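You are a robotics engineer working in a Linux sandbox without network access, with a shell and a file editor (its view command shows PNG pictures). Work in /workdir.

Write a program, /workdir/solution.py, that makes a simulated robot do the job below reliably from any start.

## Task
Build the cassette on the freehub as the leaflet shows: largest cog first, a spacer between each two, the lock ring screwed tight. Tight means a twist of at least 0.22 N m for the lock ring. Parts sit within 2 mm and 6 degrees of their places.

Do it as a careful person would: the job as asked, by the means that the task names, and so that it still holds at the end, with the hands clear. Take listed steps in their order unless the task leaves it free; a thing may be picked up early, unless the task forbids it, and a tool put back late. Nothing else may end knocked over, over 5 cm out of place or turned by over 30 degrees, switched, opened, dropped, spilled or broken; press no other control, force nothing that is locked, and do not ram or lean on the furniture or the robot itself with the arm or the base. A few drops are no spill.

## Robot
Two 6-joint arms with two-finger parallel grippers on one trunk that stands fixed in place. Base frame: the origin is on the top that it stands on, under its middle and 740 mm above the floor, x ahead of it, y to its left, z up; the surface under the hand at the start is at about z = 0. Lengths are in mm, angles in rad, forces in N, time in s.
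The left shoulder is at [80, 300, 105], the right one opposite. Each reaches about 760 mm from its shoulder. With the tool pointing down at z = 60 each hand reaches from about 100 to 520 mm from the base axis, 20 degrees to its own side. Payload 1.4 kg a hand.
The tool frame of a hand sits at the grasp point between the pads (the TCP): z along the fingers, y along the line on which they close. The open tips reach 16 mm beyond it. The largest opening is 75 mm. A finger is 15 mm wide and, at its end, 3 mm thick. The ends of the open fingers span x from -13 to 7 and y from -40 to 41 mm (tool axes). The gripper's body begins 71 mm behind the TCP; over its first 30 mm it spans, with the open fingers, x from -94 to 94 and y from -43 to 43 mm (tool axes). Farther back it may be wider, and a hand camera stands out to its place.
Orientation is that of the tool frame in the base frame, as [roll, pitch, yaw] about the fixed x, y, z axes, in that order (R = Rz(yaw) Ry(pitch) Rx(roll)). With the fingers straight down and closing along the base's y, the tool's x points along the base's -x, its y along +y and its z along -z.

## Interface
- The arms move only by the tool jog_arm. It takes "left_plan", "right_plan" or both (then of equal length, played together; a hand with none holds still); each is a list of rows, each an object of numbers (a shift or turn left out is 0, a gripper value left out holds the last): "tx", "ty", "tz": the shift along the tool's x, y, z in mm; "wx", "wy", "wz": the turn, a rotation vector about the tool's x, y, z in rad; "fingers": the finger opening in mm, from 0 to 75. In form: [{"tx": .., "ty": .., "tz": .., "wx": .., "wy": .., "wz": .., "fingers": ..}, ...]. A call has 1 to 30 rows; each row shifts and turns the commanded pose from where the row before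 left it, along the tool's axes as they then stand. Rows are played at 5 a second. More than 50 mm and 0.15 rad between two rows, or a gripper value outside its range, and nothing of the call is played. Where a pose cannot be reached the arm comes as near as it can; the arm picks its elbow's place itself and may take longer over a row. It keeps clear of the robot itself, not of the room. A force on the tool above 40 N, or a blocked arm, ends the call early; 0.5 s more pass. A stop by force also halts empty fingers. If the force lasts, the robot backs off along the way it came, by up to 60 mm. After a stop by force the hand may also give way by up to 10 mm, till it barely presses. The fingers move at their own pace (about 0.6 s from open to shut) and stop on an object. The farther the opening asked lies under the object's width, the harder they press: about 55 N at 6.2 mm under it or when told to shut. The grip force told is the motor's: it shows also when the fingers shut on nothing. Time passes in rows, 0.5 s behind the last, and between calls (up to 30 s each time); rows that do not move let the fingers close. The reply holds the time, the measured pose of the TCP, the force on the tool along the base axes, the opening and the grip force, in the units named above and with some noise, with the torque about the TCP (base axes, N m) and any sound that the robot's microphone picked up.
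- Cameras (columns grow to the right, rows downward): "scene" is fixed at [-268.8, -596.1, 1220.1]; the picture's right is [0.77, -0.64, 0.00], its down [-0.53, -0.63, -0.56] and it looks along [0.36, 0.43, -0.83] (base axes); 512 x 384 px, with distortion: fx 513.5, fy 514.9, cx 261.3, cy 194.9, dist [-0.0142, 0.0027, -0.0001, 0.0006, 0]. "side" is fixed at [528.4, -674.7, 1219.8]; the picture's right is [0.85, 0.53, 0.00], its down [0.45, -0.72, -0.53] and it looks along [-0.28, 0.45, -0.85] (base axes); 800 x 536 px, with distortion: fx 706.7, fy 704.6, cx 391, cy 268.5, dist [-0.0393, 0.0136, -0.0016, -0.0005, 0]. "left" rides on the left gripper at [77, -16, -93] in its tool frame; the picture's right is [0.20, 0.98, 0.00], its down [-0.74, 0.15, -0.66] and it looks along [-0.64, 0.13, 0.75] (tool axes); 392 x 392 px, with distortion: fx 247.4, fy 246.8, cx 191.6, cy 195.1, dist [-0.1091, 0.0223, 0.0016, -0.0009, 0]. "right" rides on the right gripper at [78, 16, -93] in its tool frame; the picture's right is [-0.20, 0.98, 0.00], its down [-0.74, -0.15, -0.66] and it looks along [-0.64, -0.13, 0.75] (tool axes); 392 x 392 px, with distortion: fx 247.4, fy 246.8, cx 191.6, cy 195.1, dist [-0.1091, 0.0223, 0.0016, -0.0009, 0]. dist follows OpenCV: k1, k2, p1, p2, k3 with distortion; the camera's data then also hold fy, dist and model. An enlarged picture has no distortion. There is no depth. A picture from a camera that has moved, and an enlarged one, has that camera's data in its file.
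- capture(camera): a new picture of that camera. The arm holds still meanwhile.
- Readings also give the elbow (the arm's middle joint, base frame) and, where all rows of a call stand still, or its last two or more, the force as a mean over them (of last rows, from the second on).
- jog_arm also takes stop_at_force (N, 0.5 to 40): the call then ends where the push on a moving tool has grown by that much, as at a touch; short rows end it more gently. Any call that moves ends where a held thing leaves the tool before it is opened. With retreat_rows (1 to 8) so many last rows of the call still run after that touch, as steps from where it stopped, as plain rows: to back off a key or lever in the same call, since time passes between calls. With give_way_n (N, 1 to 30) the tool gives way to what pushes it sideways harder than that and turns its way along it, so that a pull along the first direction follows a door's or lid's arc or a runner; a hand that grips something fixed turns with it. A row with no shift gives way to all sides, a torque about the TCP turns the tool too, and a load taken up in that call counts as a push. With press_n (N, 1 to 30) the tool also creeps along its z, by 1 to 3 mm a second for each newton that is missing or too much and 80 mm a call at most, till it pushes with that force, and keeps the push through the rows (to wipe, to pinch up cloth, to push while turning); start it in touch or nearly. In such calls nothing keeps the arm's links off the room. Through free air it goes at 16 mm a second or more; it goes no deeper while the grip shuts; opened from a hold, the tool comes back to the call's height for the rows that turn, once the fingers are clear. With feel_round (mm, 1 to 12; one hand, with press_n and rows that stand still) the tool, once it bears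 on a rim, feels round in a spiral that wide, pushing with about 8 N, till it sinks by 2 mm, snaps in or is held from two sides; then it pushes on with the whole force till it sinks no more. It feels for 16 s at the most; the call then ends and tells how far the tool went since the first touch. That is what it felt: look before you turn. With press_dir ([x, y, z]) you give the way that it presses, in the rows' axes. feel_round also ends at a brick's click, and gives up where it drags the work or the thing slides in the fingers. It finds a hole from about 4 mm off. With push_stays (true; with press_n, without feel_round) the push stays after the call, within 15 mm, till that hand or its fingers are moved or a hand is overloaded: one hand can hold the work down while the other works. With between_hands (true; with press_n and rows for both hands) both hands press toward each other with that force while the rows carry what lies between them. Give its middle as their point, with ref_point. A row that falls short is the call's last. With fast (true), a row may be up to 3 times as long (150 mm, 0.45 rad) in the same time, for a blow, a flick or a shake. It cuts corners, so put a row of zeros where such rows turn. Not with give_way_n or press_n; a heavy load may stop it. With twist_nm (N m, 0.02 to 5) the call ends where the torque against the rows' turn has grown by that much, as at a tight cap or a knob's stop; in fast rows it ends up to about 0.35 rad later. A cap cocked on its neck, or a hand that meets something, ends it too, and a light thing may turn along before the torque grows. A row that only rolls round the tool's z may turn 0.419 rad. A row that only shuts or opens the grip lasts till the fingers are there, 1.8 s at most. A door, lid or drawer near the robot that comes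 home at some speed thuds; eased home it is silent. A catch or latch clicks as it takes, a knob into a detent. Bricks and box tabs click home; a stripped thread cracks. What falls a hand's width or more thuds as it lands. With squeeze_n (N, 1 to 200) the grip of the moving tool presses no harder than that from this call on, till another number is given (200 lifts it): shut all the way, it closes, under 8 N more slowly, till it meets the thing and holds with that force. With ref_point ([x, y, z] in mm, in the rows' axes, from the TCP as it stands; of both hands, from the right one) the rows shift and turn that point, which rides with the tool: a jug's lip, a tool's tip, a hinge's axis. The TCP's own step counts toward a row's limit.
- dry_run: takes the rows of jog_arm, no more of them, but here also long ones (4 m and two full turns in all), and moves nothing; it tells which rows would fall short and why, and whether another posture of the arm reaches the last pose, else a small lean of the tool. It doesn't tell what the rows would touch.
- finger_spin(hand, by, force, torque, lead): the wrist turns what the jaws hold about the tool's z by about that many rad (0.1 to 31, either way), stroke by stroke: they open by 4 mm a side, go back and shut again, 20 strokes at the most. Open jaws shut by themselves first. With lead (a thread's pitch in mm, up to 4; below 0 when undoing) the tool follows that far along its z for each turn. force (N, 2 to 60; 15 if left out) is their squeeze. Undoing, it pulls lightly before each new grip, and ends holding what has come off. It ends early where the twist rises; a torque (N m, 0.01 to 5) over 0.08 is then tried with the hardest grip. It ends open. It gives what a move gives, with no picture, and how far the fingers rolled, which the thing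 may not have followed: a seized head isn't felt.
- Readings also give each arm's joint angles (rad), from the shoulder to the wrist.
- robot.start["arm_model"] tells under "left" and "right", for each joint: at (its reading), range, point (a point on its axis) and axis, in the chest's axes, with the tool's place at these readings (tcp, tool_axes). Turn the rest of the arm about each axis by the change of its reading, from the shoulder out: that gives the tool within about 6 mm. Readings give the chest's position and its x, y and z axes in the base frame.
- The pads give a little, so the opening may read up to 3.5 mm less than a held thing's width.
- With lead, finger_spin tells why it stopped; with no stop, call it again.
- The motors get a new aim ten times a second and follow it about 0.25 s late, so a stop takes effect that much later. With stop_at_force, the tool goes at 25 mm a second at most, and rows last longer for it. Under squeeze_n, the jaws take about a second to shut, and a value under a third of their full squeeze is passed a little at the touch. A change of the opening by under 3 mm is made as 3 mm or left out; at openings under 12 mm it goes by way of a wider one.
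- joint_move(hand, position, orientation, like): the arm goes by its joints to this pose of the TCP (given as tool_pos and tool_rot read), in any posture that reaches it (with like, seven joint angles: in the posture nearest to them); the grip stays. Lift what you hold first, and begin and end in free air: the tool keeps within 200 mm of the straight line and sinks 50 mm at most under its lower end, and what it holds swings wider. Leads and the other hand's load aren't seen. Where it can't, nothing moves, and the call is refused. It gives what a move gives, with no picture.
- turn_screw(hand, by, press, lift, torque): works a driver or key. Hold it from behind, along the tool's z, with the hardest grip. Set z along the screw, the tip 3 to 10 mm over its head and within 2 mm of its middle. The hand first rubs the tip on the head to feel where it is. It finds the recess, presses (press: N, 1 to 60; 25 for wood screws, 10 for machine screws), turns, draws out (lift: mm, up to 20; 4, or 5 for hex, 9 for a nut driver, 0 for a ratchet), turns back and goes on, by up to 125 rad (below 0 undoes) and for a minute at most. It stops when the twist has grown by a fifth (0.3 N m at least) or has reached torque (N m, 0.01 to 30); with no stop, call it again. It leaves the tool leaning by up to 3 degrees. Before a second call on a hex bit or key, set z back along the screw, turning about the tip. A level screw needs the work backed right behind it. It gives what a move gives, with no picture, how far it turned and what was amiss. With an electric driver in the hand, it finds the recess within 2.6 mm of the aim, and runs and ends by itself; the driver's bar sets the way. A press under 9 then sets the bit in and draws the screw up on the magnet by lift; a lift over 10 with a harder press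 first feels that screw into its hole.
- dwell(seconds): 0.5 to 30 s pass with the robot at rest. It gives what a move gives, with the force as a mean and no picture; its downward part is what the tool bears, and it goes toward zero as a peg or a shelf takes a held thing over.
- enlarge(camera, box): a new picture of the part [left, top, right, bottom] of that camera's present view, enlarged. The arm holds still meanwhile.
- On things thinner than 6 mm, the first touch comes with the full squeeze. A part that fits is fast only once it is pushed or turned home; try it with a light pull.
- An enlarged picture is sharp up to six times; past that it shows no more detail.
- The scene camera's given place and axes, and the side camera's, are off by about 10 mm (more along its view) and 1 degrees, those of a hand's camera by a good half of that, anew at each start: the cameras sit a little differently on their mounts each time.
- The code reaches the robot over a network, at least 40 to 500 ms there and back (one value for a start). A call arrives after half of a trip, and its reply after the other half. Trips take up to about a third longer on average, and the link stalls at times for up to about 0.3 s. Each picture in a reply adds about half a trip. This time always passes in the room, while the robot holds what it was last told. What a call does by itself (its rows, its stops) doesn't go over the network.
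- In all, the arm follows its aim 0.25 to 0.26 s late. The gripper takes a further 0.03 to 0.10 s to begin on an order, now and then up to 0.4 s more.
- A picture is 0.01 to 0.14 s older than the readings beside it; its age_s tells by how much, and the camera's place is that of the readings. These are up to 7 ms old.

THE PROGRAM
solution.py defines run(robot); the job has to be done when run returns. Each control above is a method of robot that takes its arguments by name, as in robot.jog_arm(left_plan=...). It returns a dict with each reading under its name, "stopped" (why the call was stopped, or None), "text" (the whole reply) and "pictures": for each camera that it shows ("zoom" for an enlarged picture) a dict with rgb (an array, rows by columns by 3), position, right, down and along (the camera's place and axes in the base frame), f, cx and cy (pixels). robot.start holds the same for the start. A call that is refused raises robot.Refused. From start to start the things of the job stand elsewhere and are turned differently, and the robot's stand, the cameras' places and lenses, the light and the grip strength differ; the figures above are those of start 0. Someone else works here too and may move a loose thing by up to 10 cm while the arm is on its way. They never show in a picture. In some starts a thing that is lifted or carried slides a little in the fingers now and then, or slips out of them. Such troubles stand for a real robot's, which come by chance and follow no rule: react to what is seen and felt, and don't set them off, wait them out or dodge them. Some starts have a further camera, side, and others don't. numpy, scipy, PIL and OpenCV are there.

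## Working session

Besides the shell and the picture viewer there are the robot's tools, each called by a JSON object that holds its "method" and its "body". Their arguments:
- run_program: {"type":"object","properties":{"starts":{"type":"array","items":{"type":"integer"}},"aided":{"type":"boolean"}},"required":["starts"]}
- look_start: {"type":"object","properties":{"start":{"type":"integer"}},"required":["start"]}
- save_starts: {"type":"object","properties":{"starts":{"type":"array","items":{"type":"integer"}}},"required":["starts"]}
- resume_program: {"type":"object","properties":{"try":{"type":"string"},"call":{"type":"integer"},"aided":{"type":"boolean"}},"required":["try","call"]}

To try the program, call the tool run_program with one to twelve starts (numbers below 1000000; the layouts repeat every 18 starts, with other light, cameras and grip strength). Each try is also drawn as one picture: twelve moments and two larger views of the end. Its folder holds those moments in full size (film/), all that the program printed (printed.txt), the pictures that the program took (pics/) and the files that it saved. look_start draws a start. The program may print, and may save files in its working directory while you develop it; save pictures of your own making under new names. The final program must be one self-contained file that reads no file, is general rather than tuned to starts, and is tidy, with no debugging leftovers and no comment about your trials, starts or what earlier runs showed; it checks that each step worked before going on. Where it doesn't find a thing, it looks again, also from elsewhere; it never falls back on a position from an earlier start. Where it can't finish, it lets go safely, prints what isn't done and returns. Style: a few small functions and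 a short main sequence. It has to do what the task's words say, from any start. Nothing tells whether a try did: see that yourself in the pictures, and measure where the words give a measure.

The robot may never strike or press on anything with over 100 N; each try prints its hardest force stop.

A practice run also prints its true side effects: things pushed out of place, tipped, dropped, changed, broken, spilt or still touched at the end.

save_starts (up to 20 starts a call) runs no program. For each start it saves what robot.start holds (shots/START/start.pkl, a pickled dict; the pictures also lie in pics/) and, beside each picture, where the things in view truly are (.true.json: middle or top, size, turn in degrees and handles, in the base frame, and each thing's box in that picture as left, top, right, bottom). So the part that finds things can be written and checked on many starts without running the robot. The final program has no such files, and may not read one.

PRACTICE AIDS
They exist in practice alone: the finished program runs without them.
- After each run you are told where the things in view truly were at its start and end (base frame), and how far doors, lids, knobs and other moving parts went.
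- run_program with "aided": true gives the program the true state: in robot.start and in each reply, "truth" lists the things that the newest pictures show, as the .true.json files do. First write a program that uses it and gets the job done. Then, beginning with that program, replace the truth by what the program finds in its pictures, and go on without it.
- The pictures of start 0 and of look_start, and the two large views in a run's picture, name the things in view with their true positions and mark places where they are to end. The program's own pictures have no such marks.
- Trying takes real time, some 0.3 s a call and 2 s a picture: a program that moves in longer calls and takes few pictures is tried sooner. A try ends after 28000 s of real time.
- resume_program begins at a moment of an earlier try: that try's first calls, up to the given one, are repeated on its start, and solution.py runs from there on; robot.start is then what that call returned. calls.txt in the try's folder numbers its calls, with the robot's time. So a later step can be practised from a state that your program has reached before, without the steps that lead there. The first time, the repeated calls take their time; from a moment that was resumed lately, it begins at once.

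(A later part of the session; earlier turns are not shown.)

```bash
cd /workdir; cat src/a_geom* src/b_view* src/c_hub*
```

```text
"""Builds the cassette on the freehub.

All places are kept in the hub's frame: origin on the bench under its axle, z up, lengths in mm.
"""
import cv2
import numpy as np
from numpy.linalg import inv, norm
from scipy.optimize import least_squares
from scipy.spatial.transform import Rotation

X, Y, Z = np.eye(3)
DEG = np.pi / 180


class Trouble(Exception):
    """A step did not work."""


class Lost(Trouble):
    """A step did not work, and trying it again would not help."""


# ---------------------------------------------------------------- geometry

def vec(*parts):
    """Stacks numbers or arrays along a new last axis."""
    return np.stack(np.broadcast_arrays(*parts), -1).astype(float)


def unit(v):
    return v / (norm(v, axis=-1, keepdims=True) + 1e-12)


def grid(*axes):
    """All combinations of the given values, as one flat array for each axis."""
    return [a.ravel() for a in np.meshgrid(*axes, indexing='ij')]


def pose(place=(0, 0, 0), axes=np.eye(3)):
    T = np.zeros(np.broadcast_shapes(np.shape(place)[:-1], np.shape(axes)[:-2]) + (4, 4))
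    T[..., :3, :3], T[..., :3, 3], T[..., 3, 3] = axes, place, 1
    return T


def turn(axis, angle=1.0):
    v = np.asarray(axis, float) * np.asarray(angle)[..., None]
    return pose(axes=Rotation.from_rotvec(v.reshape(-1, 3)).as_matrix().reshape(v.shape + (3,)))


def twist(x):
    return pose(x[..., :3]) @ turn(x[..., 3:])


def untwist(T):
    w = Rotation.from_matrix(T[..., :3, :3].reshape(-1, 3, 3)).as_rotvec()
    return np.concatenate([T[..., :3, 3], w.reshape(T.shape[:-2] + (3,))], -1)


def frame(place, z, y):
    z = unit(np.asarray(z, float))
    x = unit(np.cross(y, z))
    return pose(place, np.stack(np.broadcast_arrays(x, np.cross(z, x), z), -1))


def apply(T, points):
    points = np.asarray(points, float)
    moved = np.atleast_2d(points) @ np.swapaxes(T[..., :3, :3], -1, -2) + T[..., None, :3, 3]
    return moved[..., 0, :] if points.ndim == 1 else moved


def at(T):
    return T[..., :3, 3]


def polar(radius, angle, z=0):
    return vec(radius * np.cos(angle), radius * np.sin(angle), z)


def bearing(point):
    return np.arctan2(point[..., 1], point[..., 0])


def back(distance):
    return pose([0, 0, -distance])


def around(count):
    return np.arange(count) * 2 * np.pi / count


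def wrap(angle, period=2 * np.pi):
    return (angle + period / 2) % period - period / 2


# ---------------------------------------------------------------- pictures

class View:
    """A picture with its lens and the camera's pose."""

    def __init__(self, picture):
        self.rgb = picture['rgb']
        self.f = np.array([picture['f'], picture.get('fy', picture['f'])])
        self.centre = np.array([picture['cx'], picture['cy']])
        self.dist = picture.get('dist', np.zeros(5))
        self.pose = frame(picture['position'], picture['along'], picture['down'])
        self.size = np.array(self.rgb.shape[1::-1])
        self.tones = cv2.GaussianBlur(np.sqrt(self.rgb.astype(np.float32) / 255), (0, 0), 0.8)

    def pixels(self, points):
        p = apply(inv(self.pose), points)
        x, y = (p[..., i] / np.maximum(p[..., 2], 1e-3) for i in (0, 1))
        r2 = np.minimum(x * x + y * y, 3)
        k1, k2, p1, p2, _ = self.dist
        gain = 1 + k1 * r2 + k2 * r2 * r2
        return self.centre + self.f * vec(x * gain + 2 * p1 * x * y + p2 * (r2 + 2 * x * x),
                                          y * gain + 2 * p2 * x * y + p1 * (r2 + 2 * y * y))

    def rays(self, pixels):
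        flat = (np.reshape(pixels, (-1, 1, 2)) - self.centre) / self.f
        flat = cv2.undistortPoints(flat, np.eye(3), np.array(self.dist, float))[:, 0]
        return unit(vec(*flat.T, 1)) @ self.pose[:3, :3].T

    def on_level(self, pixels, z):
        rays, eye = self.rays(pixels), at(self.pose)
        return eye + rays * (z - eye[2]) / np.minimum(rays[:, 2:], -1e-3)

    def eye(self, T):
        """The camera's place in a thing's frame."""
        return apply(inv(T), at(self.pose))

    def near(self, T, span, stride):
        """Copies of a pose, shifted across the line of sight and a little along it."""
        strides = np.arange(-span, span + 0.1, stride)
        axes = frame(at(T), at(T) - at(self.pose), self.pose[:3, 1])[:3, :3]
        return pose(vec(*grid(strides, strides, [-4, 0, 4])) @ axes.T) @ T

    def scale(self, T):
        """Pixels for each millimetre at a thing's place."""
        return self.f[0] / norm(at(T) - at(self.pose))

    def holds(self, pixels, border=2):
        return ((pixels > border) & (pixels < self.size - 1 - border)).all(-1)


def sample(image, pixels):
    flat = pixels.reshape(-1, 2).astype(np.float32)
    padded = np.pad(flat, ((0, -len(flat) % 4096), (0, 0))).reshape(-1, 4096, 2)
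    values = cv2.remap(image, padded, None, cv2.INTER_LINEAR, borderMode=cv2.BORDER_REPLICATE)
    return values.reshape((-1,) + image.shape[2:])[:len(flat)].reshape(pixels.shape[:-1] + image.shape[2:])


def step(x, width):
    return 0.5 + 0.5 * np.tanh(x / width / 2)


def circle(radius, z, count, middle=(0, 0, 0)):
    """An edge: pairs of a point on it and a point just further along it."""
    a = around(count)
    return np.stack([polar(radius, a, z), polar(radius, a + 0.01, z)], 1) + middle


def line(start, end, count):
    points = np.linspace(start, end, count)
    return np.stack([points, points + 0.2 * unit(points[1] - points[0])], 1)


def hidden(points, eye, cylinders):
    """Which points lie behind one of the cylinders (radius, foot, top) round the z axis."""
    way = eye - points
    rise = np.where(abs(way[:, 2]) < 1e-6, 1e-6, way[:, 2])
    nearest = -(points[:, :2] * way[:, :2]).sum(1) / ((way[:, :2] ** 2).sum(1) + 1e-9)
    covered = np.zeros(len(points), bool)
    for radius, foot, top in cylinders:
        a, b = (foot + 0.03 - points[:, 2]) / rise, (top - 0.03 - points[:, 2]) / rise
        low, high = np.maximum(np.minimum(a, b), 0), np.minimum(np.maximum(a, b), 1)
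        closest = points[:, :2] + np.clip(nearest, low, high)[:, None] * way[:, :2]
        covered |= (low < high) & (norm(closest, axis=1) < radius - 0.05)
    return covered


def find_edges(view, pairs, reach):
    """For each edge point, the nearest clear edge in the picture: its pixel, normal and weight."""
    here = view.pixels(pairs[:, 0])
    along = unit(view.pixels(pairs[:, 1]) - here)
    normal = vec(-along[:, 1], along[:, 0])
    offsets = np.arange(-reach - 1, reach + 1.01, 0.5)
    across = here[:, None] + offsets[:, None] * normal[:, None]
    profile = sample(view.tones, across + np.array([-1, 0, 1])[:, None, None, None] * along[:, None]).mean(0)
    slope = norm(profile[:, 2:] - profile[:, :-2], axis=2)
    before, mid, after, offsets = slope[:, :-2], slope[:, 1:-1], slope[:, 2:], offsets[2:-2]
    score = np.minimum(mid, 0.06) * (mid >= before) * (mid >= after) * np.exp(-1.1 * (offsets / reach) ** 2)
    best = np.arange(len(here)), score.argmax(1)
    shift = 0.25 * (before - after)[best] / np.minimum((before - 2 * mid + after)[best], -1e-9)
    weight = np.clip((mid[best] - 0.008) / 0.03, 0, 1) * (score[best] > 0) * view.holds(here)
    return here + (offsets[best[1]] + np.clip(shift, -0.5, 0.5))[:, None] * normal, normal, weight


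def fit(view, edges, T, slack, reaches):
    """Moves a shape until its edges lie on the picture's; gives its pose and the share that match.

    edges(eye) gives the shape's visible edges in its own frame; slack is how far it is
    expected to shift along and turn about its own axes.
    """
    x, share, slack = np.zeros(6), 0, np.array(slack, float)
    nudges = np.vstack([np.zeros(6), np.diag([0.01] * 3 + [1e-4] * 3)])
    for reach in reaches:
        pairs = edges(view.eye(T @ twist(x)))
        if len(pairs) < 10:
            return T, 0
        found, normal, weight = find_edges(view, apply(T @ twist(x), pairs), reach)
        for _ in range(5):
            miss = ((view.pixels(apply(T @ twist(x + nudges), pairs[:, 0])) - found) * normal).sum(-1)
            slope = (miss[1:] - miss[0]) / nudges[1:].sum(1)[:, None]
            trust = weight ** 2 / (1 + (5 * miss[0] / reach) ** 2) / reach
            x = x - np.linalg.solve((slope * trust) @ slope.T + np.diag(slack ** -2),
                                    (slope * trust) @ miss[0] + x / slack ** 2)
        share = np.mean((abs(miss[0]) < 0.8) & (weight > 0.3))
    return T @ twist(x), share


def best_fit(view, edges, guesses, slack, shake, reaches, restarts=14):
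    """The best fit from the guesses, and from shaken copies of the best so far."""
    best = max((fit(view, edges, T, slack, reaches) for T in guesses), key=lambda entry: entry[1])
    for nudge in np.random.default_rng(0).normal(size=(restarts, 6)) * shake:
        best = max(best, fit(view, edges, best[0] @ twist(nudge), slack, reaches), key=lambda entry: entry[1])
    return best


def match(view, pairs, poses, blur):
    """How well the picture's edges run along a shape's edges, for each of many poses."""
    dx, dy = (cv2.Sobel(view.tones, -1, *order, scale=1 / 8) for order in ((1, 0), (0, 1)))
    field = np.dstack([(dy * dy - dx * dx).sum(2), -2 * (dx * dy).sum(2)]) / ((dx * dx + dy * dy).sum(2) + 3e-4)[..., None]
    field = cv2.GaussianBlur(field, (0, 0), blur)
    scores = []
    for some in np.array_split(poses, len(poses) * len(pairs) // 200000 + 1):
        here = view.pixels(apply(some, pairs[:, 0]))
        x, y = np.moveaxis(unit(view.pixels(apply(some, pairs[:, 1])) - here), -1, 0)
        scores.append(((sample(field, here) * vec(x * x - y * y, 2 * x * y)).sum(-1) * view.holds(here)).mean(1))
    return np.concatenate(scores)


# ---------------------------------------------------------------- the hub

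HUB_MIDDLE = pose([0, 0, 70])
SEAT, TIP = 92.0, 130.8
SPLINE = 2 * np.pi / 9
HUB_BODY = [(4.65, 130, 134.6), (14.75, 120, 130.4), (15.75, 122.4, 127), (16.8, 89, 118), (21.6, 86, 89),
            (28.6, 84.6, 87), (28.55, 38.9, 41.55), (13, 38, 83), (23.5, 7, 30)]


def hub_edges(eye):
    eye = apply(HUB_MIDDLE, eye)
    tops = np.vstack([circle(4.65, 134.6, 24), circle(14.8, 130.4, 48), circle(28.6, 87, 60), circle(28.55, 41.55, 60)])
    parts = [tops[unit(tops[:, 0, :2]) @ unit(eye[:2]) < 0.2],
             circle(4.65, TIP, 24), circle(15.75, 122.4, 48), circle(28.6, 84.6, 60), circle(28.55, 38.9, 60)]
    for s in (1, -1):
        parts += [circle(3.7, 7.9, 12, (25.8 * s, y, 0)) for y in (44.45, -44.45)]
        z = 0.9 + 6.15 * (s * eye[:2] < (34.05, 52.9))
        parts += [line((34.05 * s, -49, z[0]), (34.05 * s, 49, z[0]), 24),
                  line((-30, 52.9 * s, z[1]), (30, 52.9 * s, z[1]), 16)]
    pairs = np.vstack(parts)
    return pairs[~hidden(pairs[:, 0], eye, HUB_BODY)] - at(HUB_MIDDLE)


def rib_wave(view, middle):
    """The ninefold ripple of the ribs' feet on the seat, as a complex number whose angle gives their turn."""
    hub = middle @ inv(HUB_MIDDLE)
    offsets, weight = np.linspace(-65, 65, 121) * DEG, np.hanning(121)
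    angle = bearing(view.eye(hub)) + offsets
    tones = sample(view.tones, view.pixels(apply(hub, polar(np.linspace(14.8, 18.8, 9), angle[:, None], SEAT)))).mean(2)
    ripple = tones.mean(1) - np.polyval(np.polyfit(offsets, tones.mean(1), 2, w=weight ** 0.5), offsets)
    return -np.average(ripple * np.exp(9j * angle), weights=weight)


def hues(view):
    """Brightness, blueness and redness of each pixel against the green bench (as logarithms)."""
    logs = np.log(cv2.GaussianBlur(view.rgb.astype(np.float32), (0, 0), 0.8) + 4)
    green = (logs[..., 1] - logs[..., 0] > 0.1) & (logs[..., 1] > logs[..., 2])
    logs -= np.median(logs[green], 0) if green.sum() > 200 else logs.mean() + np.float32([-0.2, 0.15, -0.05])
    return logs.mean(2), logs[..., 2] - logs[..., 1], logs[..., 0] - logs[..., 1]


def spot_hub(view, places, span):
    """Searches round the places for the blue plate, bright steel and dark body; gives a score and the hub's middle."""
    bright, blue, red = hues(view)
    plate = step(blue - 0.28, 0.04) * step(0.25 - red, 0.04)
    steel = step(bright - 0.05, 0.08) * step(blue - 0.05, 0.04) * step(red - 0.1, 0.04)
    dark = step(-0.45 - bright, 0.08) * (1 - plate)
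    patches = [(plate, vec(*grid(np.linspace(-30, 30, 6), np.linspace(-50, 50, 9)), 6.5)),
               (steel, polar(10, around(12), TIP)), (dark, polar(2, around(4), 136)), (steel, polar(25, around(20), 88)),
               (dark, polar(17.2, *grid(around(12), [97, 105, 113])))]
    eye, strides, best = at(view.pose), np.arange(-span, span + 1, 2), (-1, None)
    for place in np.atleast_2d(places):
        sight = place - eye
        shifts = vec(*grid(strides, strides)) * view.f / norm(sight)
        seen = [(image, points[~hidden(points, at(HUB_MIDDLE) - sight, HUB_BODY)]) for image, points in patches]
        for roll, scale in zip(*grid([-0.08, 0, 0.08], [0.93, 1, 1.07])):
            T = pose(eye + sight * scale) @ turn(unit(sight), roll) @ inv(HUB_MIDDLE)
            score = sum(sample(image, view.pixels(apply(T, points)) + shifts[:, None]).mean(1)
                        for image, points in seen if len(points))
            if score.max() > best[0]:
                ray = view.rays(view.pixels(place) + shifts[score.argmax()])[0]
                best = score.max(), pose(eye) @ turn(np.cross(unit(sight), ray)) @ pose(-eye) @ T @ HUB_MIDDLE
    return best


def tip_edges(eye):
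    pairs = hub_edges(eye)
    across = unit(np.cross(Z, eye))
    sides = [line(s * r * across + foot * Z, s * r * across + top * Z, 6) - at(HUB_MIDDLE)
             for s in (1, -1) for r, foot, top in ((15.7, 124, 128.5), (4.65, 131.5, 133.5))]
    return np.vstack([pairs[pairs[:, 0, 2] + at(HUB_MIDDLE)[2] > 122]] + sides * int(unit(eye - 60 * Z)[2] < 0.8))


def spot_tip(view):
    """Where the hub's frame appears to be, going by its threaded tip; gives the share of edges that match too."""
    places = view.near(HUB_MIDDLE @ pose(60 * Z), 8, 0.5) @ pose(-60 * Z)
    places = places[np.argsort(-match(view, tip_edges(view.eye(HUB_MIDDLE)), places, 1.5))[:40:5]]
    middle, share = best_fit(view, tip_edges, places, [2] * 3 + [1e-3] * 3, [1, 1, 1, 0, 0, 0], (6, 3, 2), 6)
    note('tip', view, T=middle, share=share)
    return middle @ inv(HUB_MIDDLE), share


def true_on_tip(arm):
    """The correction that makes the arm's camera see the hub's tip where it is."""
    hub, share = spot_tip(arm.look(TIP * Z, 60))
    return inv(hub) if share > 0.4 else np.eye(4)
```

```bash
cd /workdir; cat src/d_arm* src/e_cal*
```

```text
# ---------------------------------------------------------------- the arms

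WORK_AHEAD, LEAFLET = 280.0, 120.0
JOINTS = [0, 1, 3, 4, 5, 6]
PARKED = np.array([0, -0.15, 1.5, 1.2, 1.57, 0])
FINGERTIP = np.array([5.5, 0, 16])
FINGER_BALLS = np.array([(-2, 3, -4, 9), (-5, 8, -28, 13), (-28, 8, -30, 13),
                         (-8, 12, -60, 16), (-45, 12, -62, 16), (-80, 12, -66, 14)], float)
HAND_BALLS = np.array([(-20, 22, -86, 22), (-20, -22, -86, 22), (-68, 22, -86, 24), (-68, -22, -86, 24),
                       (-44, 0, -125, 36), (-44, 0, -166, 42), (15, 0, -112, 16), (50, 8, -108, 14),
                       (83, 16, -101, 20)], float)
# What may be off in an arm: its foot's pose, joint zeros, joint give under gravity, the camera's mount.
ERROR_SPREAD = np.r_[40, 40, 8, [0.02] * 3, 1e-4, 0.02, 0.03, 0.07, 0.04, 0.05, 1e-4, [0.03] * 4, 1e-4,
                     [7] * 3, [0.01] * 3]


class Arm:
    """One arm: where it truly is, how it reaches a pose, and what its camera sees."""

    def __init__(self, cell, side):
        self.cell, self.side = cell, side
        start, model = cell.reading, cell.reading['arm_model'][side]
        chest = pose(start['chest position'], np.transpose(start['chest axes']))
        self.zero, self.limits = np.array(model['at'])[JOINTS], np.array(model['range'])[JOINTS].T
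        self.points = apply(chest, np.array(model['point'])[JOINTS])
        self.axes = unit(np.array(model['axis'])[JOINTS] @ chest[:3, :3].T)
        self.spins = np.zeros((6, 4, 4))
        self.spins[:, :3, :3] = np.cross(np.eye(3), self.axes[:, None])
        self.spins[:, :3, 3] = np.cross(self.points, self.axes)
        self.tool = chest @ frame(model['tcp'], model['tool_axes'][2], model['tool_axes'][1])
        self.mount = inv(self.read_pose()) @ View(start['pictures'][side]).pose
        self.sent, self.aim = self.read_pose(), self.read_joints()
        self.guess = np.r_[-WORK_AHEAD, np.zeros(23)]
        self.errors = self.guess.copy()
        self.sightings, self.tips = [], []
        self.part, self.held, self.width = None, None, 0

    def read(self, name):
        return self.cell.reading[f'{self.side}_{name}']

    def read_pose(self):
        return pose(self.read('tool_pos'), Rotation.from_euler('xyz', self.read('tool_rot')).as_matrix())

    def read_joints(self):
        return np.array(self.read('joint angles'))[JOINTS]

    def chain(self, q, foot=np.eye(4)):
        """The tool's pose and each joint's point and axis."""
        angle = (q - self.zero)[..., None, None]
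        moves = np.eye(4) + np.sin(angle) * self.spins + (1 - np.cos(angle)) * (self.spins @ self.spins)
        links = [foot @ moves[..., 0, :, :]]
        for i in range(1, 6):
            links.append(links[-1] @ moves[..., i, :, :])
        links = np.stack(links, -3)
        points = (links[..., :3, :3] @ self.points[..., None])[..., 0] + at(links)
        return links[..., 5, :, :] @ self.tool, points, (links[..., :3, :3] @ self.axes[..., None])[..., 0]

    def true_chain(self, q, errors=None):
        errors = self.errors if errors is None else errors
        tool, points, axes = self.chain(q)
        weight = np.cross(apply(tool, [-40, 0, -110])[..., None, :] - points, -Z / 1000)
        foot = pose(self.points[0]) @ twist(errors[..., :6]) @ pose(-self.points[0])
        return self.chain(q + errors[..., 6:12] + errors[..., 12:18] * (weight * axes).sum(-1), foot)

    def true_pose(self, q, read_pose, errors=None):
        return self.true_chain(q, errors)[0] @ inv(self.chain(q)[0]) @ read_pose

    def pose(self):
        return self.true_pose(self.read_joints(), self.read_pose())

    def camera(self, errors=None):
        """The camera's pose in the tool's frame."""
        return twist((self.errors if errors is None else errors)[..., 18:]) @ self.mount

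    def reach(self, goals, q=None, rounds=22):
        """Joint angles for true tool poses, and by how much each falls short."""
        q = np.broadcast_to(self.zero if q is None else q, goals.shape[:-2] + (6,))
        for _ in range(rounds):
            tool, points, axes = self.true_chain(q)
            miss = np.concatenate([at(goals) - at(tool), 200 * untwist(goals @ inv(tool))[..., 3:]], -1)
            slope = np.concatenate([np.cross(axes, at(tool)[..., None, :] - points), 200 * axes], -1)
            change = np.linalg.solve(slope @ np.swapaxes(slope, -1, -2) + 20 * np.eye(6), slope @ miss[..., None])
            q = np.clip(q + change[..., 0] / np.maximum(1, 2 * abs(change).max(-2)), *self.limits)
        return q, norm(miss, axis=-1)

    def leeway(self, q):
        """The angle left to the nearest joint stop, or to the wrist's straight posture."""
        return (np.minimum(q - self.limits[0], self.limits[1] - q) - [0, 0, 0, 0, 0.15, 0]).min(-1)

    def balls(self, q, opening=None):
        """Centres and radii of balls that cover the arm and its load; the first two are the fingertips."""
        opening = self.read('gripper_width') if opening is None else opening
        fingers = (FINGER_BALLS + [0, opening / 2, 0, 0])[:, None] * [[1, 1, 1, 1], [1, -1, 1, 1]]
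        hand = HAND_BALLS * [1, 1 if self.side == 'right' else -1, 1, 1]
        load = [np.c_[apply(self.held, self.part.balls), [8] * len(self.part.balls)]] if self.part else []
        carried = np.vstack([fingers.reshape(-1, 4), hand] + load)
        tool, points, _ = self.true_chain(q)
        mix = np.vstack([np.linspace(*np.eye(6)[[2, 3]], 5), np.eye(6)[4], np.eye(6)[1:3].mean(0)])
        return np.concatenate([apply(tool, carried[:, :3]), mix @ points], -2), np.r_[carried[:, 3], [38] * len(mix)]

    def clearance(self, q, opening=None, skip=0, alone=False):
        """The gap to the nearest obstacle; skip leaves out so many balls from the fingertips on."""
        centres, radii = self.balls(q, opening)
        gaps = self.cell.distance(centres)
        upper_arm = np.linspace(*np.moveaxis(self.true_chain(q)[1][..., None, 1:3, :], -2, 0), 4)
        gaps[..., :-7] = np.minimum(gaps, norm(centres - upper_arm, axis=-1).min(0) - 47)[..., :-7]
        if not alone:
            other = self.cell.other(self)
            theirs, sizes = other.balls(other.read_joints())
            gaps = np.minimum(gaps, (norm(centres[..., None, :] - theirs, axis=-1) - sizes).min(-1))
        return (gaps - radii)[..., skip:].min(-1)

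    def rate(self, goals, **how):
        """Joint angles for each pose, and a cost that grows near joint stops and obstacles."""
        q, short = self.reach(goals)
        cost = 1e3 * (short > 1) + np.exp((0.12 - self.leeway(q)) / 0.05)
        return q, cost + np.exp(np.minimum((18 - self.clearance(q, **how)) / 6, 20))

    # -- moving

    def play(self, path, fingers=None, rest=0, **options):
        """Sends the arm through these joint aims, one row each."""
        rows = []
        for q in path:
            goal = self.chain(q)[0]
            parts = int(max(abs(untwist(inv(self.sent) @ goal)).reshape(2, 3) @ [1, 1, 1] / [48, 0.145])) + 1
            for between in np.linspace(self.aim, q, parts + 1)[1:] if parts > 1 else [q]:
                tool = self.chain(between)[0]
                rows.append(dict(zip(('tx', 'ty', 'tz', 'wx', 'wy', 'wz'), untwist(inv(self.sent) @ tool).tolist())))
                self.sent = tool
            self.aim = q
        rows += [{'tx': 0.0} for _ in range(rest)]
        if fingers is not None:
            rows[0]['fingers'] = float(fingers)
        for first in range(0, len(rows), 30):
            stop = self.cell.call('jog_arm', **{f'{self.side}_plan': rows[first:first + 30]}, **options)
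            if stop:
                self.anchor()
                if not {'stop_at_force', 'twist_nm'} & set(options) or self.part and not self.holding():
                    raise Trouble(f'the {self.side} arm: {stop}')
                return False
        return True

    def anchor(self):
        """Sets the aim to where the arm is: rows are only relative, and a stop leaves their origin unknown."""
        self.sent, self.aim = self.read_pose(), self.read_joints()
        self.cell.call('joint_move', hand=self.side, position=self.read('tool_pos'),
                       orientation=self.read('tool_rot'), like=self.read('joint angles'))

    def grip(self, opening, squeeze=200):
        if opening and self.part:
            self.cell.clue, self.part = at(self.load()), None
        self.play([], opening, rest=2, squeeze_n=squeeze)
        return self.read('gripper_width')

    def holding(self):
        return self.part is not None and self.read('gripper_width') > max(0.4, self.width - 6)

    def load(self):
        """The pose of the part in the fingers."""
        return self.pose() @ self.held

    def travel(self, q, fingers=None):
        """Goes to a posture, by way of another one where the direct way is not free."""
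        here = self.read_joints()
        opening = max(self.read('gripper_width'), fingers or 0)
        spread = self.cell.chance.normal(size=(150, 6)) * [0.4, 0.3, 0.4, 0.4, 0.4, 0.5]
        vias = np.vstack([(here + q) / 2 + spread * np.linspace(0, 1, 150)[:, None], PARKED + spread[:50]])
        vias = np.clip(vias, self.limits[0] + 0.05, self.limits[1] - 0.05)
        ways = np.concatenate([np.linspace(here, vias, 10, axis=1), np.linspace(vias, q, 10, axis=1)[:, 1:]], 1)
        gaps = self.clearance(ways, opening)
        wanted = np.minimum(35, np.minimum(gaps[0, 0] + 3 * np.arange(19), gaps[0, -1] + 3 * np.arange(19)[::-1]))
        lengths = norm(vias - here, axis=1) + norm(q - vias, axis=1)
        best = np.argmin(lengths + 0.1 * (wanted - gaps).max(1) + 20 * np.maximum(0.05 - self.leeway(vias), 0))
        if gaps[best].min() < min(5, gaps[0, 0] - 3, gaps[0, -1] - 3):
            raise Trouble(f'no free way for the {self.side} arm')
        path = [np.linspace(a, b, int(abs(b - a).max() / 0.08) + 2)[1:] for a, b in ((here, vias[best]), (vias[best], q))]
        self.play(np.vstack(path), fingers, rest=1)
        if norm(untwist(inv(self.sent) @ self.read_pose()) * np.repeat([1, 150], 3)) > 30:
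            self.anchor()
            raise Trouble(f'the {self.side} arm did not get there')

    def park(self):
        if abs(self.read_joints() - PARKED).max() > 0.1:
            self.travel(PARKED)

    def choose(self, q, cost, fingers=None):
        """Goes to the posture of least cost, if that one is safe; gives its index."""
        if cost.min() > 150:
            raise Trouble(f'no room for the {self.side} arm')
        self.travel(q[cost.argmin()], fingers)
        return cost.argmin()

    def follow(self, poses, **options):
        """Takes the tool through true poses from the first on, keeping the present lead of the aim over the joints."""
        q, _ = self.reach(poses, self.read_joints(), 14)
        return self.play(np.clip(self.aim + q[1:] - q[0], self.limits[0] + 0.01, self.limits[1] - 0.01), **options)

    def glide(self, goal, stride=10, **options):
        """Moves the tool straight to a true pose."""
        here = self.pose()
        change = untwist(inv(here) @ goal)
        count = int(max(norm(change[:3]) / stride, norm(change[3:]) / 0.06)) + 1
        return self.follow(here @ twist(np.linspace(np.zeros(6), change, count + 1)), **options)

    def settle(self, goal, within=1.0, point=(0, 0, 0), tries=12):
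        """Works off sag and friction till a point of the tool is where the goal has it."""
        for slack in within * np.linspace(1, 2, tries):
            here = self.pose()
            if (norm(apply(goal, point) - apply(here, point)) < slack
                    and norm(untwist(inv(here) @ goal)[3:]) < DEG * max(slack, 1)):
                return
            self.glide(goal)

    # -- looking

    def look(self, target=None, width=None):
        """A picture from the hand's camera, enlarged to span that width at the target."""
        eye = self.pose() @ self.camera()
        view = self.cell.picture(self.side, eye, target, width)
        view.pose = eye @ inv(self.read_pose() @ self.mount) @ view.pose
        return view

    def viewpoints(self, target, bearings, elevations, distances, **how):
        """Postures that show the target above the fingers: joint angles, cost and the ways to the camera."""
        bearing, elevation, distance, roll, off = grid(bearings, elevations, distances, around(12), [-0.25, -0.42])
        way = polar(np.cos(elevation), bearing, np.sin(elevation))
        eyes = frame(target + way * distance[:, None], -way, polar(1, bearing + 1)) @ turn(Z, roll) @ turn(X, off)
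        return *self.rate(eyes @ inv(self.camera()), **how), way

    def calibrate(self):
        """Fits the arm's errors to where it has seen the hub and its own fingertips."""
        q, read_poses, hubs = (np.array(column) for column in zip(*self.sightings))

        def misses(scaled):
            errors = (self.guess + scaled * ERROR_SPREAD)[..., None, :]
            seen = inv(HUB_MIDDLE) @ self.true_pose(q, read_poses, errors) @ self.camera(errors) @ hubs
            parts = [(untwist(seen) / np.repeat([0.5, 0.2 * DEG], 3)).reshape(scaled.shape[:-1] + (-1,))]
            for tip, ray in self.tips:
                parts.append(np.cross(apply(inv(self.camera(errors[..., 0, :])), tip), ray) / 0.5)
            parts = np.concatenate(parts, -1)
            return np.concatenate([parts / (1 + (parts / 2) ** 2) ** 0.25, scaled], -1)

        def slopes(scaled):
            return (misses(scaled + 1e-4 * np.eye(24)) - misses(scaled)).T / 1e-4

        found = least_squares(misses, (self.errors - self.guess) / ERROR_SPREAD, slopes, max_nfev=40)
        self.errors = self.guess + found.x * ERROR_SPREAD
        note('misfit', worst=abs(found.fun[:6 * len(q)]).max()) if len(q) > 6 else 0


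class Cell:
    """The robot and what is known of its surroundings."""

    def __init__(self, robot):
        self.robot, self.reading = robot, robot.start
        self.lenses = {name: View(picture) for name, picture in robot.start['pictures'].items()}
        self.left, self.right = Arm(self, 'left'), Arm(self, 'right')
        self.arms = self.left, self.right
        self.ground, self.rack, self.leaflet, self.stack, self.ribs = 125, 125, LEAFLET, SEAT, 0j
        self.clue, self.chance = None, np.random.default_rng(0)

    def other(self, arm):
        return self.left if arm is self.right else self.right

    def call(self, control, **arguments):
        """Makes a move and keeps its readings; gives the reason if it was cut short or refused."""
        try:
            self.reading = getattr(self.robot, control)(**arguments)
        except self.robot.Refused as refusal:
            note('refused', why=str(refusal)[:150])
            return f'refused ({refusal})'
        return self.reading['stopped']

    def picture(self, camera, eye=None, target=None, width=None):
        if target is None:
            return View(self.robot.capture(camera=camera)['pictures'][camera])
        lens = self.lenses[camera]
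        lens.pose = eye
        half = np.clip(width / 2 * lens.f[0] / norm(target - at(eye)), lens.size[0] / 12, lens.size.min() / 2 - 1)
        middle = np.clip(lens.pixels(target), half, lens.size - half)
        box = np.r_[middle - half, middle + half].round().astype(int).tolist()
        return View(self.robot.enlarge(camera=camera, box=box)['pictures']['zoom'])

    def origin(self):
        """Where the robot stands."""
        return np.mean([at(arm.true_chain(arm.zero)[0]) - at(arm.tool) for arm in self.arms], 0)

    def distance(self, points):
        """How far points are from the bench's things, the hub, the robot's mast and the leaflet behind the hub."""
        x, y, z = np.moveaxis(points, -1, 0)
        radial = norm(points[..., :2], axis=-1)
        gaps = [z - self.ground, norm(points[..., :2] - self.origin()[:2], axis=-1) - 45,
                0.95 * (self.leaflet + 0.34 * z - x) + np.maximum(z - 265, 0) + np.maximum(abs(y) - 290, 0),
                norm(np.maximum(vec(abs(x - 50) - self.rack / 2, abs(y - 270) - 135, z - self.rack), 0), axis=-1)]
        for radius, top in [(17, 136), (30, SEAT)] + [(59, 95), (42, self.stack)] * int(self.stack > SEAT):
            gaps.append(np.hypot(np.maximum(radial - radius, 0), np.maximum(z - top, 0)))
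        return np.min(gaps, 0)


# ---------------------------------------------------------------- finding the hub, learning the arms

def find_fingertips(arm):
    """Tells the fingertips from the background by moving them; keeps the camera's rays to them."""
    shots = []
    for opening in (75, 50, 25):
        width = arm.grip(opening)
        view = arm.look(apply(arm.pose(), FINGERTIP), 125)
        view.pose = inv(arm.pose()) @ view.pose
        shots.append((width, view, view.tones / np.median(view.tones[:60], (0, 1)) * 0.6))
    for width, view, tones in shots:
        moved = np.min([norm(tones - other, axis=2) for _, _, other in shots if other is not tones], 0) > 0.045
        moved = cv2.morphologyEx(moved.astype(np.uint8), cv2.MORPH_OPEN, np.ones((3, 3), np.uint8))
        _, labels, stats, _ = cv2.connectedComponentsWithStats(moved)
        pixels = np.argwhere((moved > 0) & (stats[labels, 4] > 100))[:, ::-1]
        for side in (1, -1):
            tip = FINGERTIP + side * (width / 2 + 1) * Y
            outward = unit(view.pixels(tip + Z) - view.pixels(tip))
            near = pixels[(abs(pixels - view.pixels(tip)) < (min(70, 1.5 * width), 70)).all(1)]
            if len(near):
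                end = near[near @ outward > (near @ outward).max() - 3].mean(0)
                end += outward * ((near - end) @ outward).max()
                arm.tips.append((tip, view.rays(end)[0] @ arm.camera()[:3, :3]))


def move_origin(cell, place):
    for arm in cell.arms:
        arm.errors[:2] -= place[:2]
        arm.guess[:2] -= place[:2]


def find_hub(cell):
    """Looks over the bench between the arms, and puts the frame's origin under the hub."""
    for elevation, arm in zip(np.array([50, 50, 35, 35, 65, 65]) * DEG, cell.arms * 3):
        q, cost, _ = arm.viewpoints(at(HUB_MIDDLE), around(18), [elevation], [340, 400])
        arm.travel(q[np.argmin(cost - np.minimum(arm.clearance(q), 70) / 20)])
        view = arm.look()
        score, middle = spot_hub(view, vec(*grid([-100, 0, 100], [-200, -100, 0, 100, 200]), 70), 50)
        note('find', view, T=middle, score=score)
        arm.park()
        if score > 2.7:
            return move_origin(cell, view.on_level(view.pixels(at(middle)), 70)[0])
    raise Trouble('the hub is not to be seen')


def sight_hub(arm):
    """Measures the hub from where the arm stands, and learns the arm's errors from it."""
    middle = HUB_MIDDLE
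    if len(arm.sightings) < 2:
        middle = spot_hub(arm.look(at(middle), 330), at(middle), 90)[1]
    view = arm.look(at(middle), 190)
    middle, share = best_fit(view, hub_edges, [middle, spot_hub(view, at(middle), 24)[1]], [30] * 3 + [0.2] * 3,
                             [2.5] * 3 + [0.03] * 3, (10, 6, 4, 2, 2))
    note('hub', view, T=middle, share=share)
    if share < 0.66:
        return False
    arm.sightings.append((arm.read_joints(), arm.read_pose(), inv(arm.pose() @ arm.camera()) @ middle))
    arm.cell.ribs += rib_wave(view, middle)
    arm.calibrate()
    return True


def learn_arm(cell, arm, count=7):
    """Looks at the hub from postures as unlike as can be."""
    seen = []
    for _ in range(count + 6):
        q, cost, way = arm.viewpoints(at(HUB_MIDDLE), around(12) + cell.chance.uniform(-0.1, 0.1),
                                      np.array([20, 40, 60, 80]) * DEG, [190, 260])
        traits = np.c_[q * [1, 1, 1, 1, 1, 0.6], way]
        novelty = norm(traits[:, None] - seen, axis=2).min(1) if seen else -abs(way[:, 2] - 0.7)
        room = np.minimum(arm.clearance(q) - (20 if len(arm.sightings) > 1 else 60), 0)
        choice = np.argmax(novelty + room / 20 - cost)
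        seen.append(traits[choice])
        arm.travel(q[choice])
        if sight_hub(arm) and len(arm.sightings) >= count:
            return arm.park()
    raise Trouble(f'the {arm.side} camera does not make out the hub')


def learn_fingers(cell, arm):
    find_fingertips(arm)
    arm.play(np.linspace(arm.aim, PARKED, 9)[1:])
```

```bash
cd /workdir; cat src/f_parts* src/g_seat* 
```

```text
# ---------------------------------------------------------------- the parts

BORE = 16.7
TILTS = turn(vec(*grid([-0.2, 0, 0.2], [-0.2, 0, 0.2]), 0))


class Cog:
    """A cog's shape, with z along its axis and a tooth and a notch of its bore on x."""

    WINDOWS = {28: (36.2, 6.2), 24: (32.3, 6.2), 21: (29.3, 4.5), 18: (26.4, 2.8)}

    def __init__(self, teeth):
        self.name, self.teeth, self.inner, self.height = f'{teeth}T cog', teeth, BORE, 2.0
        self.radius = 6.35 / np.sin(np.pi / teeth) + 1.9
        self.balls = np.vstack([polar(self.radius - 6, around(10)), polar(0.3 * self.radius, around(4))])
        tooth, phase = grid(np.arange(teeth), [-0.46, -0.36, -0.27, -0.19, -0.12, 0, 0.12, 0.19, 0.27, 0.36, 0.46])
        phase = phase[:, None] + [0, 0.002]
        depth = np.interp(abs(phase), [0, 0.08, 0.15, 0.22, 0.3, 0.4, 0.5], [0.1, 0.5, 1.6, 3.6, 5.4, 6.1, 6.4])
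        self.rim = polar(self.radius - depth, (tooth[:, None] + phase) * 2 * np.pi / teeth)
        angle = around(72) + SPLINE / 16
        bore = polar(np.where(np.cos(9 * angle) > 0, 17.35, 16.1)[:, None], angle[:, None] - [0, 0.01])
        out, size = self.WINDOWS.get(teeth, (0, 0))
        self.holes = np.vstack([bore] + [circle(size, 0, 12, polar(out, a))[:, ::-1] for a in around(6) if size])

    def edges(self, eye):
        pairs, near = np.vstack([self.rim, self.holes]), np.sign(eye[2]) * Z
        wall_seen = ((eye - pairs[:, 0]) * np.cross(pairs[:, 1] - pairs[:, 0], Z)).sum(1) > 0
        return np.vstack([pairs + near, pairs[wall_seen] - near])

    def spot(self, view, places, tilted=False, expected=False):
        """The cog's pose among those given, whatever its turn, or None; less of it need show where it is expected."""
        middle = places[len(places) // 2]
        near, scale = np.sign(view.eye(middle)[2]) * Z, view.scale(middle)
        plain = np.vstack([self.rim[np.isin(np.arange(len(self.rim)) % 11, (0, 3, 7))], circle(BORE, 0, 24)]) + near
        slack = [5, 5, 5, 0.15, 0.15, 0.2] if tilted else [5, 5, 5, 0.05, 0.05, 0.2]
        poses = (places[:, None] @ turn(Z, around(8) / self.teeth)).reshape(-1, 4, 4)
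        scores, results = match(view, plain, poses, max(0.6 * scale, 1)), []
        if tilted:
            poses = (poses[np.argsort(-scores)[:2000], None] @ TILTS).reshape(-1, 4, 4)
            scores = match(view, plain, poses, max(0.6 * scale, 1))
        for _ in range(3):
            T = poses[scores.argmax()]
            scores = np.where(norm(at(poses) - at(T), axis=1) < 4, -1, scores)
            turned = fit(view, lambda _: plain, T, slack, (2 * scale + 2, scale + 2, 3))[0] @ turn(Z, around(self.teeth))
            T = turned[match(view, self.holes + near, turned, 1.2).argmax()]
            results.append(fit(view, self.edges, T, slack, (5, 3, 2, 2)))
        T, share = max(results, key=lambda entry: entry[1])
        note('cog', view, teeth=self.teeth, _P=apply(T, self.edges(view.eye(T))[::2, 0]), _mid=middle, T=T, share=share)
        return T if share > (0.34 if expected else 0.42) else None


class Ring:
    """A kind of ring: its radii, its height and the height of its straight wall."""

    def __init__(self, name, radius, inner, height, wall):
        self.name, self.radius, self.inner, self.height, self.wall = name, radius, inner, height, wall
        self.balls = polar(radius - 5, around(8))

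    def edges(self, eye):
        outer, inner, up = circle(self.radius, 0, 60), circle(self.inner, 0, 48), np.sign(eye[2]) * self.wall / 2 * Z
        near, far = (((eye - rim[:, 0]) * rim[:, 0]).sum(1) * sign > 0 for rim, sign in ((outer, 1), (inner, -1)))
        through = norm((inner[:, 0] + (eye - inner[:, 0]) * self.wall / abs(eye[2]))[:, :2], axis=1) < self.inner
        parts = [outer[~near] + up, outer[near] - up, inner[~far] + up, inner[through] - up]
        return np.vstack(parts + [outer[near] + up, inner[far] + up] * (self is LOCK_RING))

    def colour(self, view, places):
        """How well the ring's colour shows on its wall, and not round it, at each of many poses."""
        bright, _, red = hues(view)
        image = step(red - 0.7, 0.08) if self is SPACER else step(-0.3 - bright, 0.2) * step(0.6 - red, 0.08)
        eye, angles = view.eye(places[len(places) // 2]), around(24)
        rise = self.height / 2 * np.sign(eye[2]) * np.tanh(-4 * polar(1, angles) @ unit(eye))

        def mean(points):
            pixels = view.pixels(apply(places, points))
            return (sample(image, pixels) * view.holds(pixels)).mean(1)

        return mean(polar((self.radius + self.inner) / 2, angles, rise / 2)) - mean(polar(self.radius + 2.5, angles, rise))

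    def spot(self, view, places, tilted=True, expected=False):
        """The ring's pose among those given, or None."""
        middle = places[len(places) // 2]
        blur, pairs = max(0.8 * view.scale(middle), 1), self.edges(view.eye(middle))[::2]
        for tilts in (np.eye(4), TILTS)[:1 + tilted]:
            places = (places[:, None] @ tilts).reshape(-1, 4, 4)
            places = places[np.argsort(-self.colour(view, places) - 2 * match(view, pairs, places, blur))[:300]]
        T, share = best_fit(view, self.edges, places[:40:4], [8, 8, 8, 0.2, 0.2, 1e-3],
                            [0.7, 0.7, 1, 0.05, 0.05, 0], (2 * blur + 3, blur + 2, 3, 2, 2))
        note('ring', view, _P=apply(T, self.edges(view.eye(T))[:, 0]), _mid=middle, _ring=self.name, T=T, score=self.colour(view, T[None])[0], share=share)
        return level(T) if share > (0.46 if expected else 0.48) and self.colour(view, T[None])[0] > 0.2 else None


SPACER = Ring('spacer', 21.5, 17.7, 3.5, 2.9)
LOCK_RING = Ring('lock ring', 22.2, 16.1, 10, 10)


def level(T):
    """The frame of a round part with its z upward and its x as near the bench's x as can be."""
    return frame(at(T), T[:3, 2] * np.sign(T[2, 2]), Y)


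def see(arm, part, guess, span, tilted=False):
    """Looks at a part that should be within span of the guess, and then farther round it."""
    for span in (span, span + 25):
        view = arm.look(at(guess), 2 * (part.radius + span) + 12)
        found = part.spot(view, view.near(guess, span, 1.5), tilted or isinstance(part, Ring), expected=True)
        if found is not None:
            return found
    raise Trouble(f'the {arm.side} camera does not see the {part.name}')


def out_of_sight(arm, tools, part, place):
    """For each pose of the tool, the share of a part that the hub and its stack hide from the camera."""
    solids = [(15, 0, TIP), (58 if arm.cell.stack > SEAT else 28, SEAT - 4, SEAT + 1)]
    return np.array([hidden(apply(place, part.balls), eye, solids).mean() for eye in at(tools @ arm.camera())])


def lattice(middle, span, stride, heights):
    strides = np.arange(-span, span + 1, stride)
    return pose(vec(*grid(middle[0] + strides, middle[1] + strides, heights)))


def scan(arm, part, places):
    """Looks down on these poses; gives the part's pose if it lies at about one of them."""
    low, high = at(places).min(0), at(places).max(0)
    target, width = (low + high) / 2, (high - low).max()
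    q, cost, way = arm.viewpoints(target, around(12), np.array([60, 70]) * DEG, [240, 280], opening=75, alone=True)
    if cost.min() > 20:
        return None
    arm.cell.other(arm).park()
    arm.travel(q[np.argmin(cost + way[:, 0] + arm.cell.chance.uniform(0, 0.3, len(q)))], fingers=75)
    view = arm.look(target, max(width + 10, 2 * part.radius + 50))
    found = part.spot(view, places[view.holds(view.pixels(at(places)), 15) & (at(places)[:, 0] < 200)
                                   & ~hidden(at(places), at(view.pose), [(30, 0, SEAT)])], True)
    return found if found is not None and low[2] - 12 < at(found)[2] < high[2] + 25 else None


def scan_bench(arm, part, spot):
    return scan(arm, part, lattice(spot, 120, 2, [2, 15]))


def scan_hub(arm, part):
    """Looks for a part that has come down on the hub: hanging on it, lying on the stack or seated."""
    stack, tilts = arm.cell.stack, np.linspace(-0.45, 0.45, 7)
    hanging = lattice(Z, 9, 3, np.arange(stack + 2, TIP + 5, 3))[:, None] @ turn(vec(*grid(tilts, tilts), 0))
    found = scan(arm, part, np.vstack([hanging.reshape(-1, 4, 4), lattice(Z, 50, 2, [stack + 2])]))
    return pose(stack * Z) if found is None and seated(arm, part) else found


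def search(cell, part, usual):
    """Looks for a part: where it was last seen or held, where it usually is, then ever farther over the bench."""
    def arm_for(spot):
        return cell.left if isinstance(part, Cog) and spot[1] > cell.origin()[1] else cell.right

    start = vec(50, 270 if isinstance(part, Cog) else -270, 0) if cell.clue is None else cell.clue
    if norm(start[:2]) < 90:
        yield scan_hub(cell.right, part)
    if cell.clue is not None:
        yield scan_bench(arm_for(start), part, start)
    yield from usual
    spots = vec(*grid([-150, -30, 90], np.arange(-480, 481, 120)), 0)
    for spot in spots[np.argsort(norm(spots - start, axis=1))]:
        yield scan_bench(arm_for(spot), part, spot)
    yield scan_hub(cell.right, part)


def find(cell, part, usual):
    """The pose of a part. One that lies far back shows that the leaflet stands farther back still."""
    cell.leaflet = LEAFLET
    for place in search(cell, part, usual):
        if place is not None:
            cell.clue, cell.leaflet = at(place), max(LEAFLET, at(place)[0] + part.radius + 5)
            return place
    raise Lost(f'the {part.name} is nowhere to be seen')


def round_hub(part, place):
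    """Whether a part has come down over the hub's tip."""
    return norm(at(place)[:2]) < 6 and at(place)[2] + part.inner * norm(place[:2, 2]) - part.height / 2 < TIP - 2


# ---------------------------------------------------------------- working from above

def from_above(way, pitch, depth):
    """The tool's pose across a level part, leaning that way with its fingertips at that depth."""
    return turn(Z, way) @ pose([1, 0, -depth]) @ turn(Y, pitch) @ turn(X, np.pi) @ pose(-FINGERTIP)


def stance(arm):
    """The way round the hub, and the least lean, with which the arm works over it and can turn both ways."""
    way, pitches = bearing(arm.true_chain(arm.zero)[1][0]), np.arange(18, 42, 3) * DEG
    grips = pose(150 * Z) @ from_above(way + np.array([[-0.5], [0], [0.5]]), pitches, 4)
    q, short = arm.reach(grips)
    return way, pitches[np.argmin((1e3 * (short > 1) + np.exp((0.12 - arm.leeway(q)) / 0.05)).sum(0) + 5 * pitches)]


def sink(arm, goal):
    """Lowers the held part toward a pose of the tool, and checks that it has gone over the hub's tip."""
    for _ in range(3):
        arm.glide(goal, 3, rest=1)
        note('sink', name=arm.part.name, place=at(arm.load()), F=np.array(arm.read('contact_force')))
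        if at(arm.load())[2] - arm.part.height / 2 < TIP - 2:
            return
    raise Trouble(f'the {arm.part.name} does not go over the hub')


def seated(arm, part):
    """Whether the camera shows the part lying on the stack."""
    view, height = arm.look(112 * Z, 2 * part.radius + 36), arm.cell.stack + part.height / 2
    seat = spot_tip(view)[0] @ pose(height * Z)

    def edges(eye):
        pairs = part.edges(eye)
        return pairs[~hidden(pairs[:, 0], eye, [(min(17, part.inner + 1), -3, TIP - height)])]

    turns = turn(Z, np.angle(arm.cell.ribs) / 9 + sum(grid(around(9), np.array([-3, 0, 3]) * DEG)))
    guesses = (view.near(seat, 0, 1)[:, None] @ turns).reshape(-1, 4, 4)
    T, share = best_fit(view, edges, guesses, [0.7, 0.7, 0.5, 0.01, 0.01, 0.05], np.zeros(6), (5, 3, 2, 2), 0)
    rise, shift = view.pixels([at(seat) + Z, at(T)]) - view.pixels(at(seat))
    note('seated', view, _P=apply(T, edges(view.eye(T))[::2, 0]), _seat=seat, name=part.name, dz=shift @ rise / (rise @ rise), share=share)
    return share > 0.5 and abs(shift @ rise / (rise @ rise)) < 1.5


def hover(arm, opening):
    """Takes the open fingers to just over the hub; gives the hub's frame as this arm finds it."""
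    hold = from_above(*stance(arm), 0)
    arm.cell.other(arm).park()
    arm.travel(arm.rate(pose(158 * Z) @ hold)[0], opening)
    hub = inv(true_on_tip(arm))
    arm.settle(hub @ pose(139 * Z) @ hold, 1, FINGERTIP)
    return hub


def tamp(arm):
    """Pushes down a cog that hangs on the ribs, with a finger on each side of the hub and twisting to and fro."""
    (way, pitch), t = stance(arm), np.linspace(0, 2 * np.pi, 32)
    heights = np.r_[139, 134, 130, np.interp(t, [0, 4], [125, max(arm.cell.stack - 2, 109)]), 130, 140, 150]
    arm.follow(hover(arm, 39) @ pose(vec(0, 0, heights)) @ from_above(way + np.pad(0.5 * np.sin(2 * t), 3), pitch, 0), rest=1)
    note('tamped')
```

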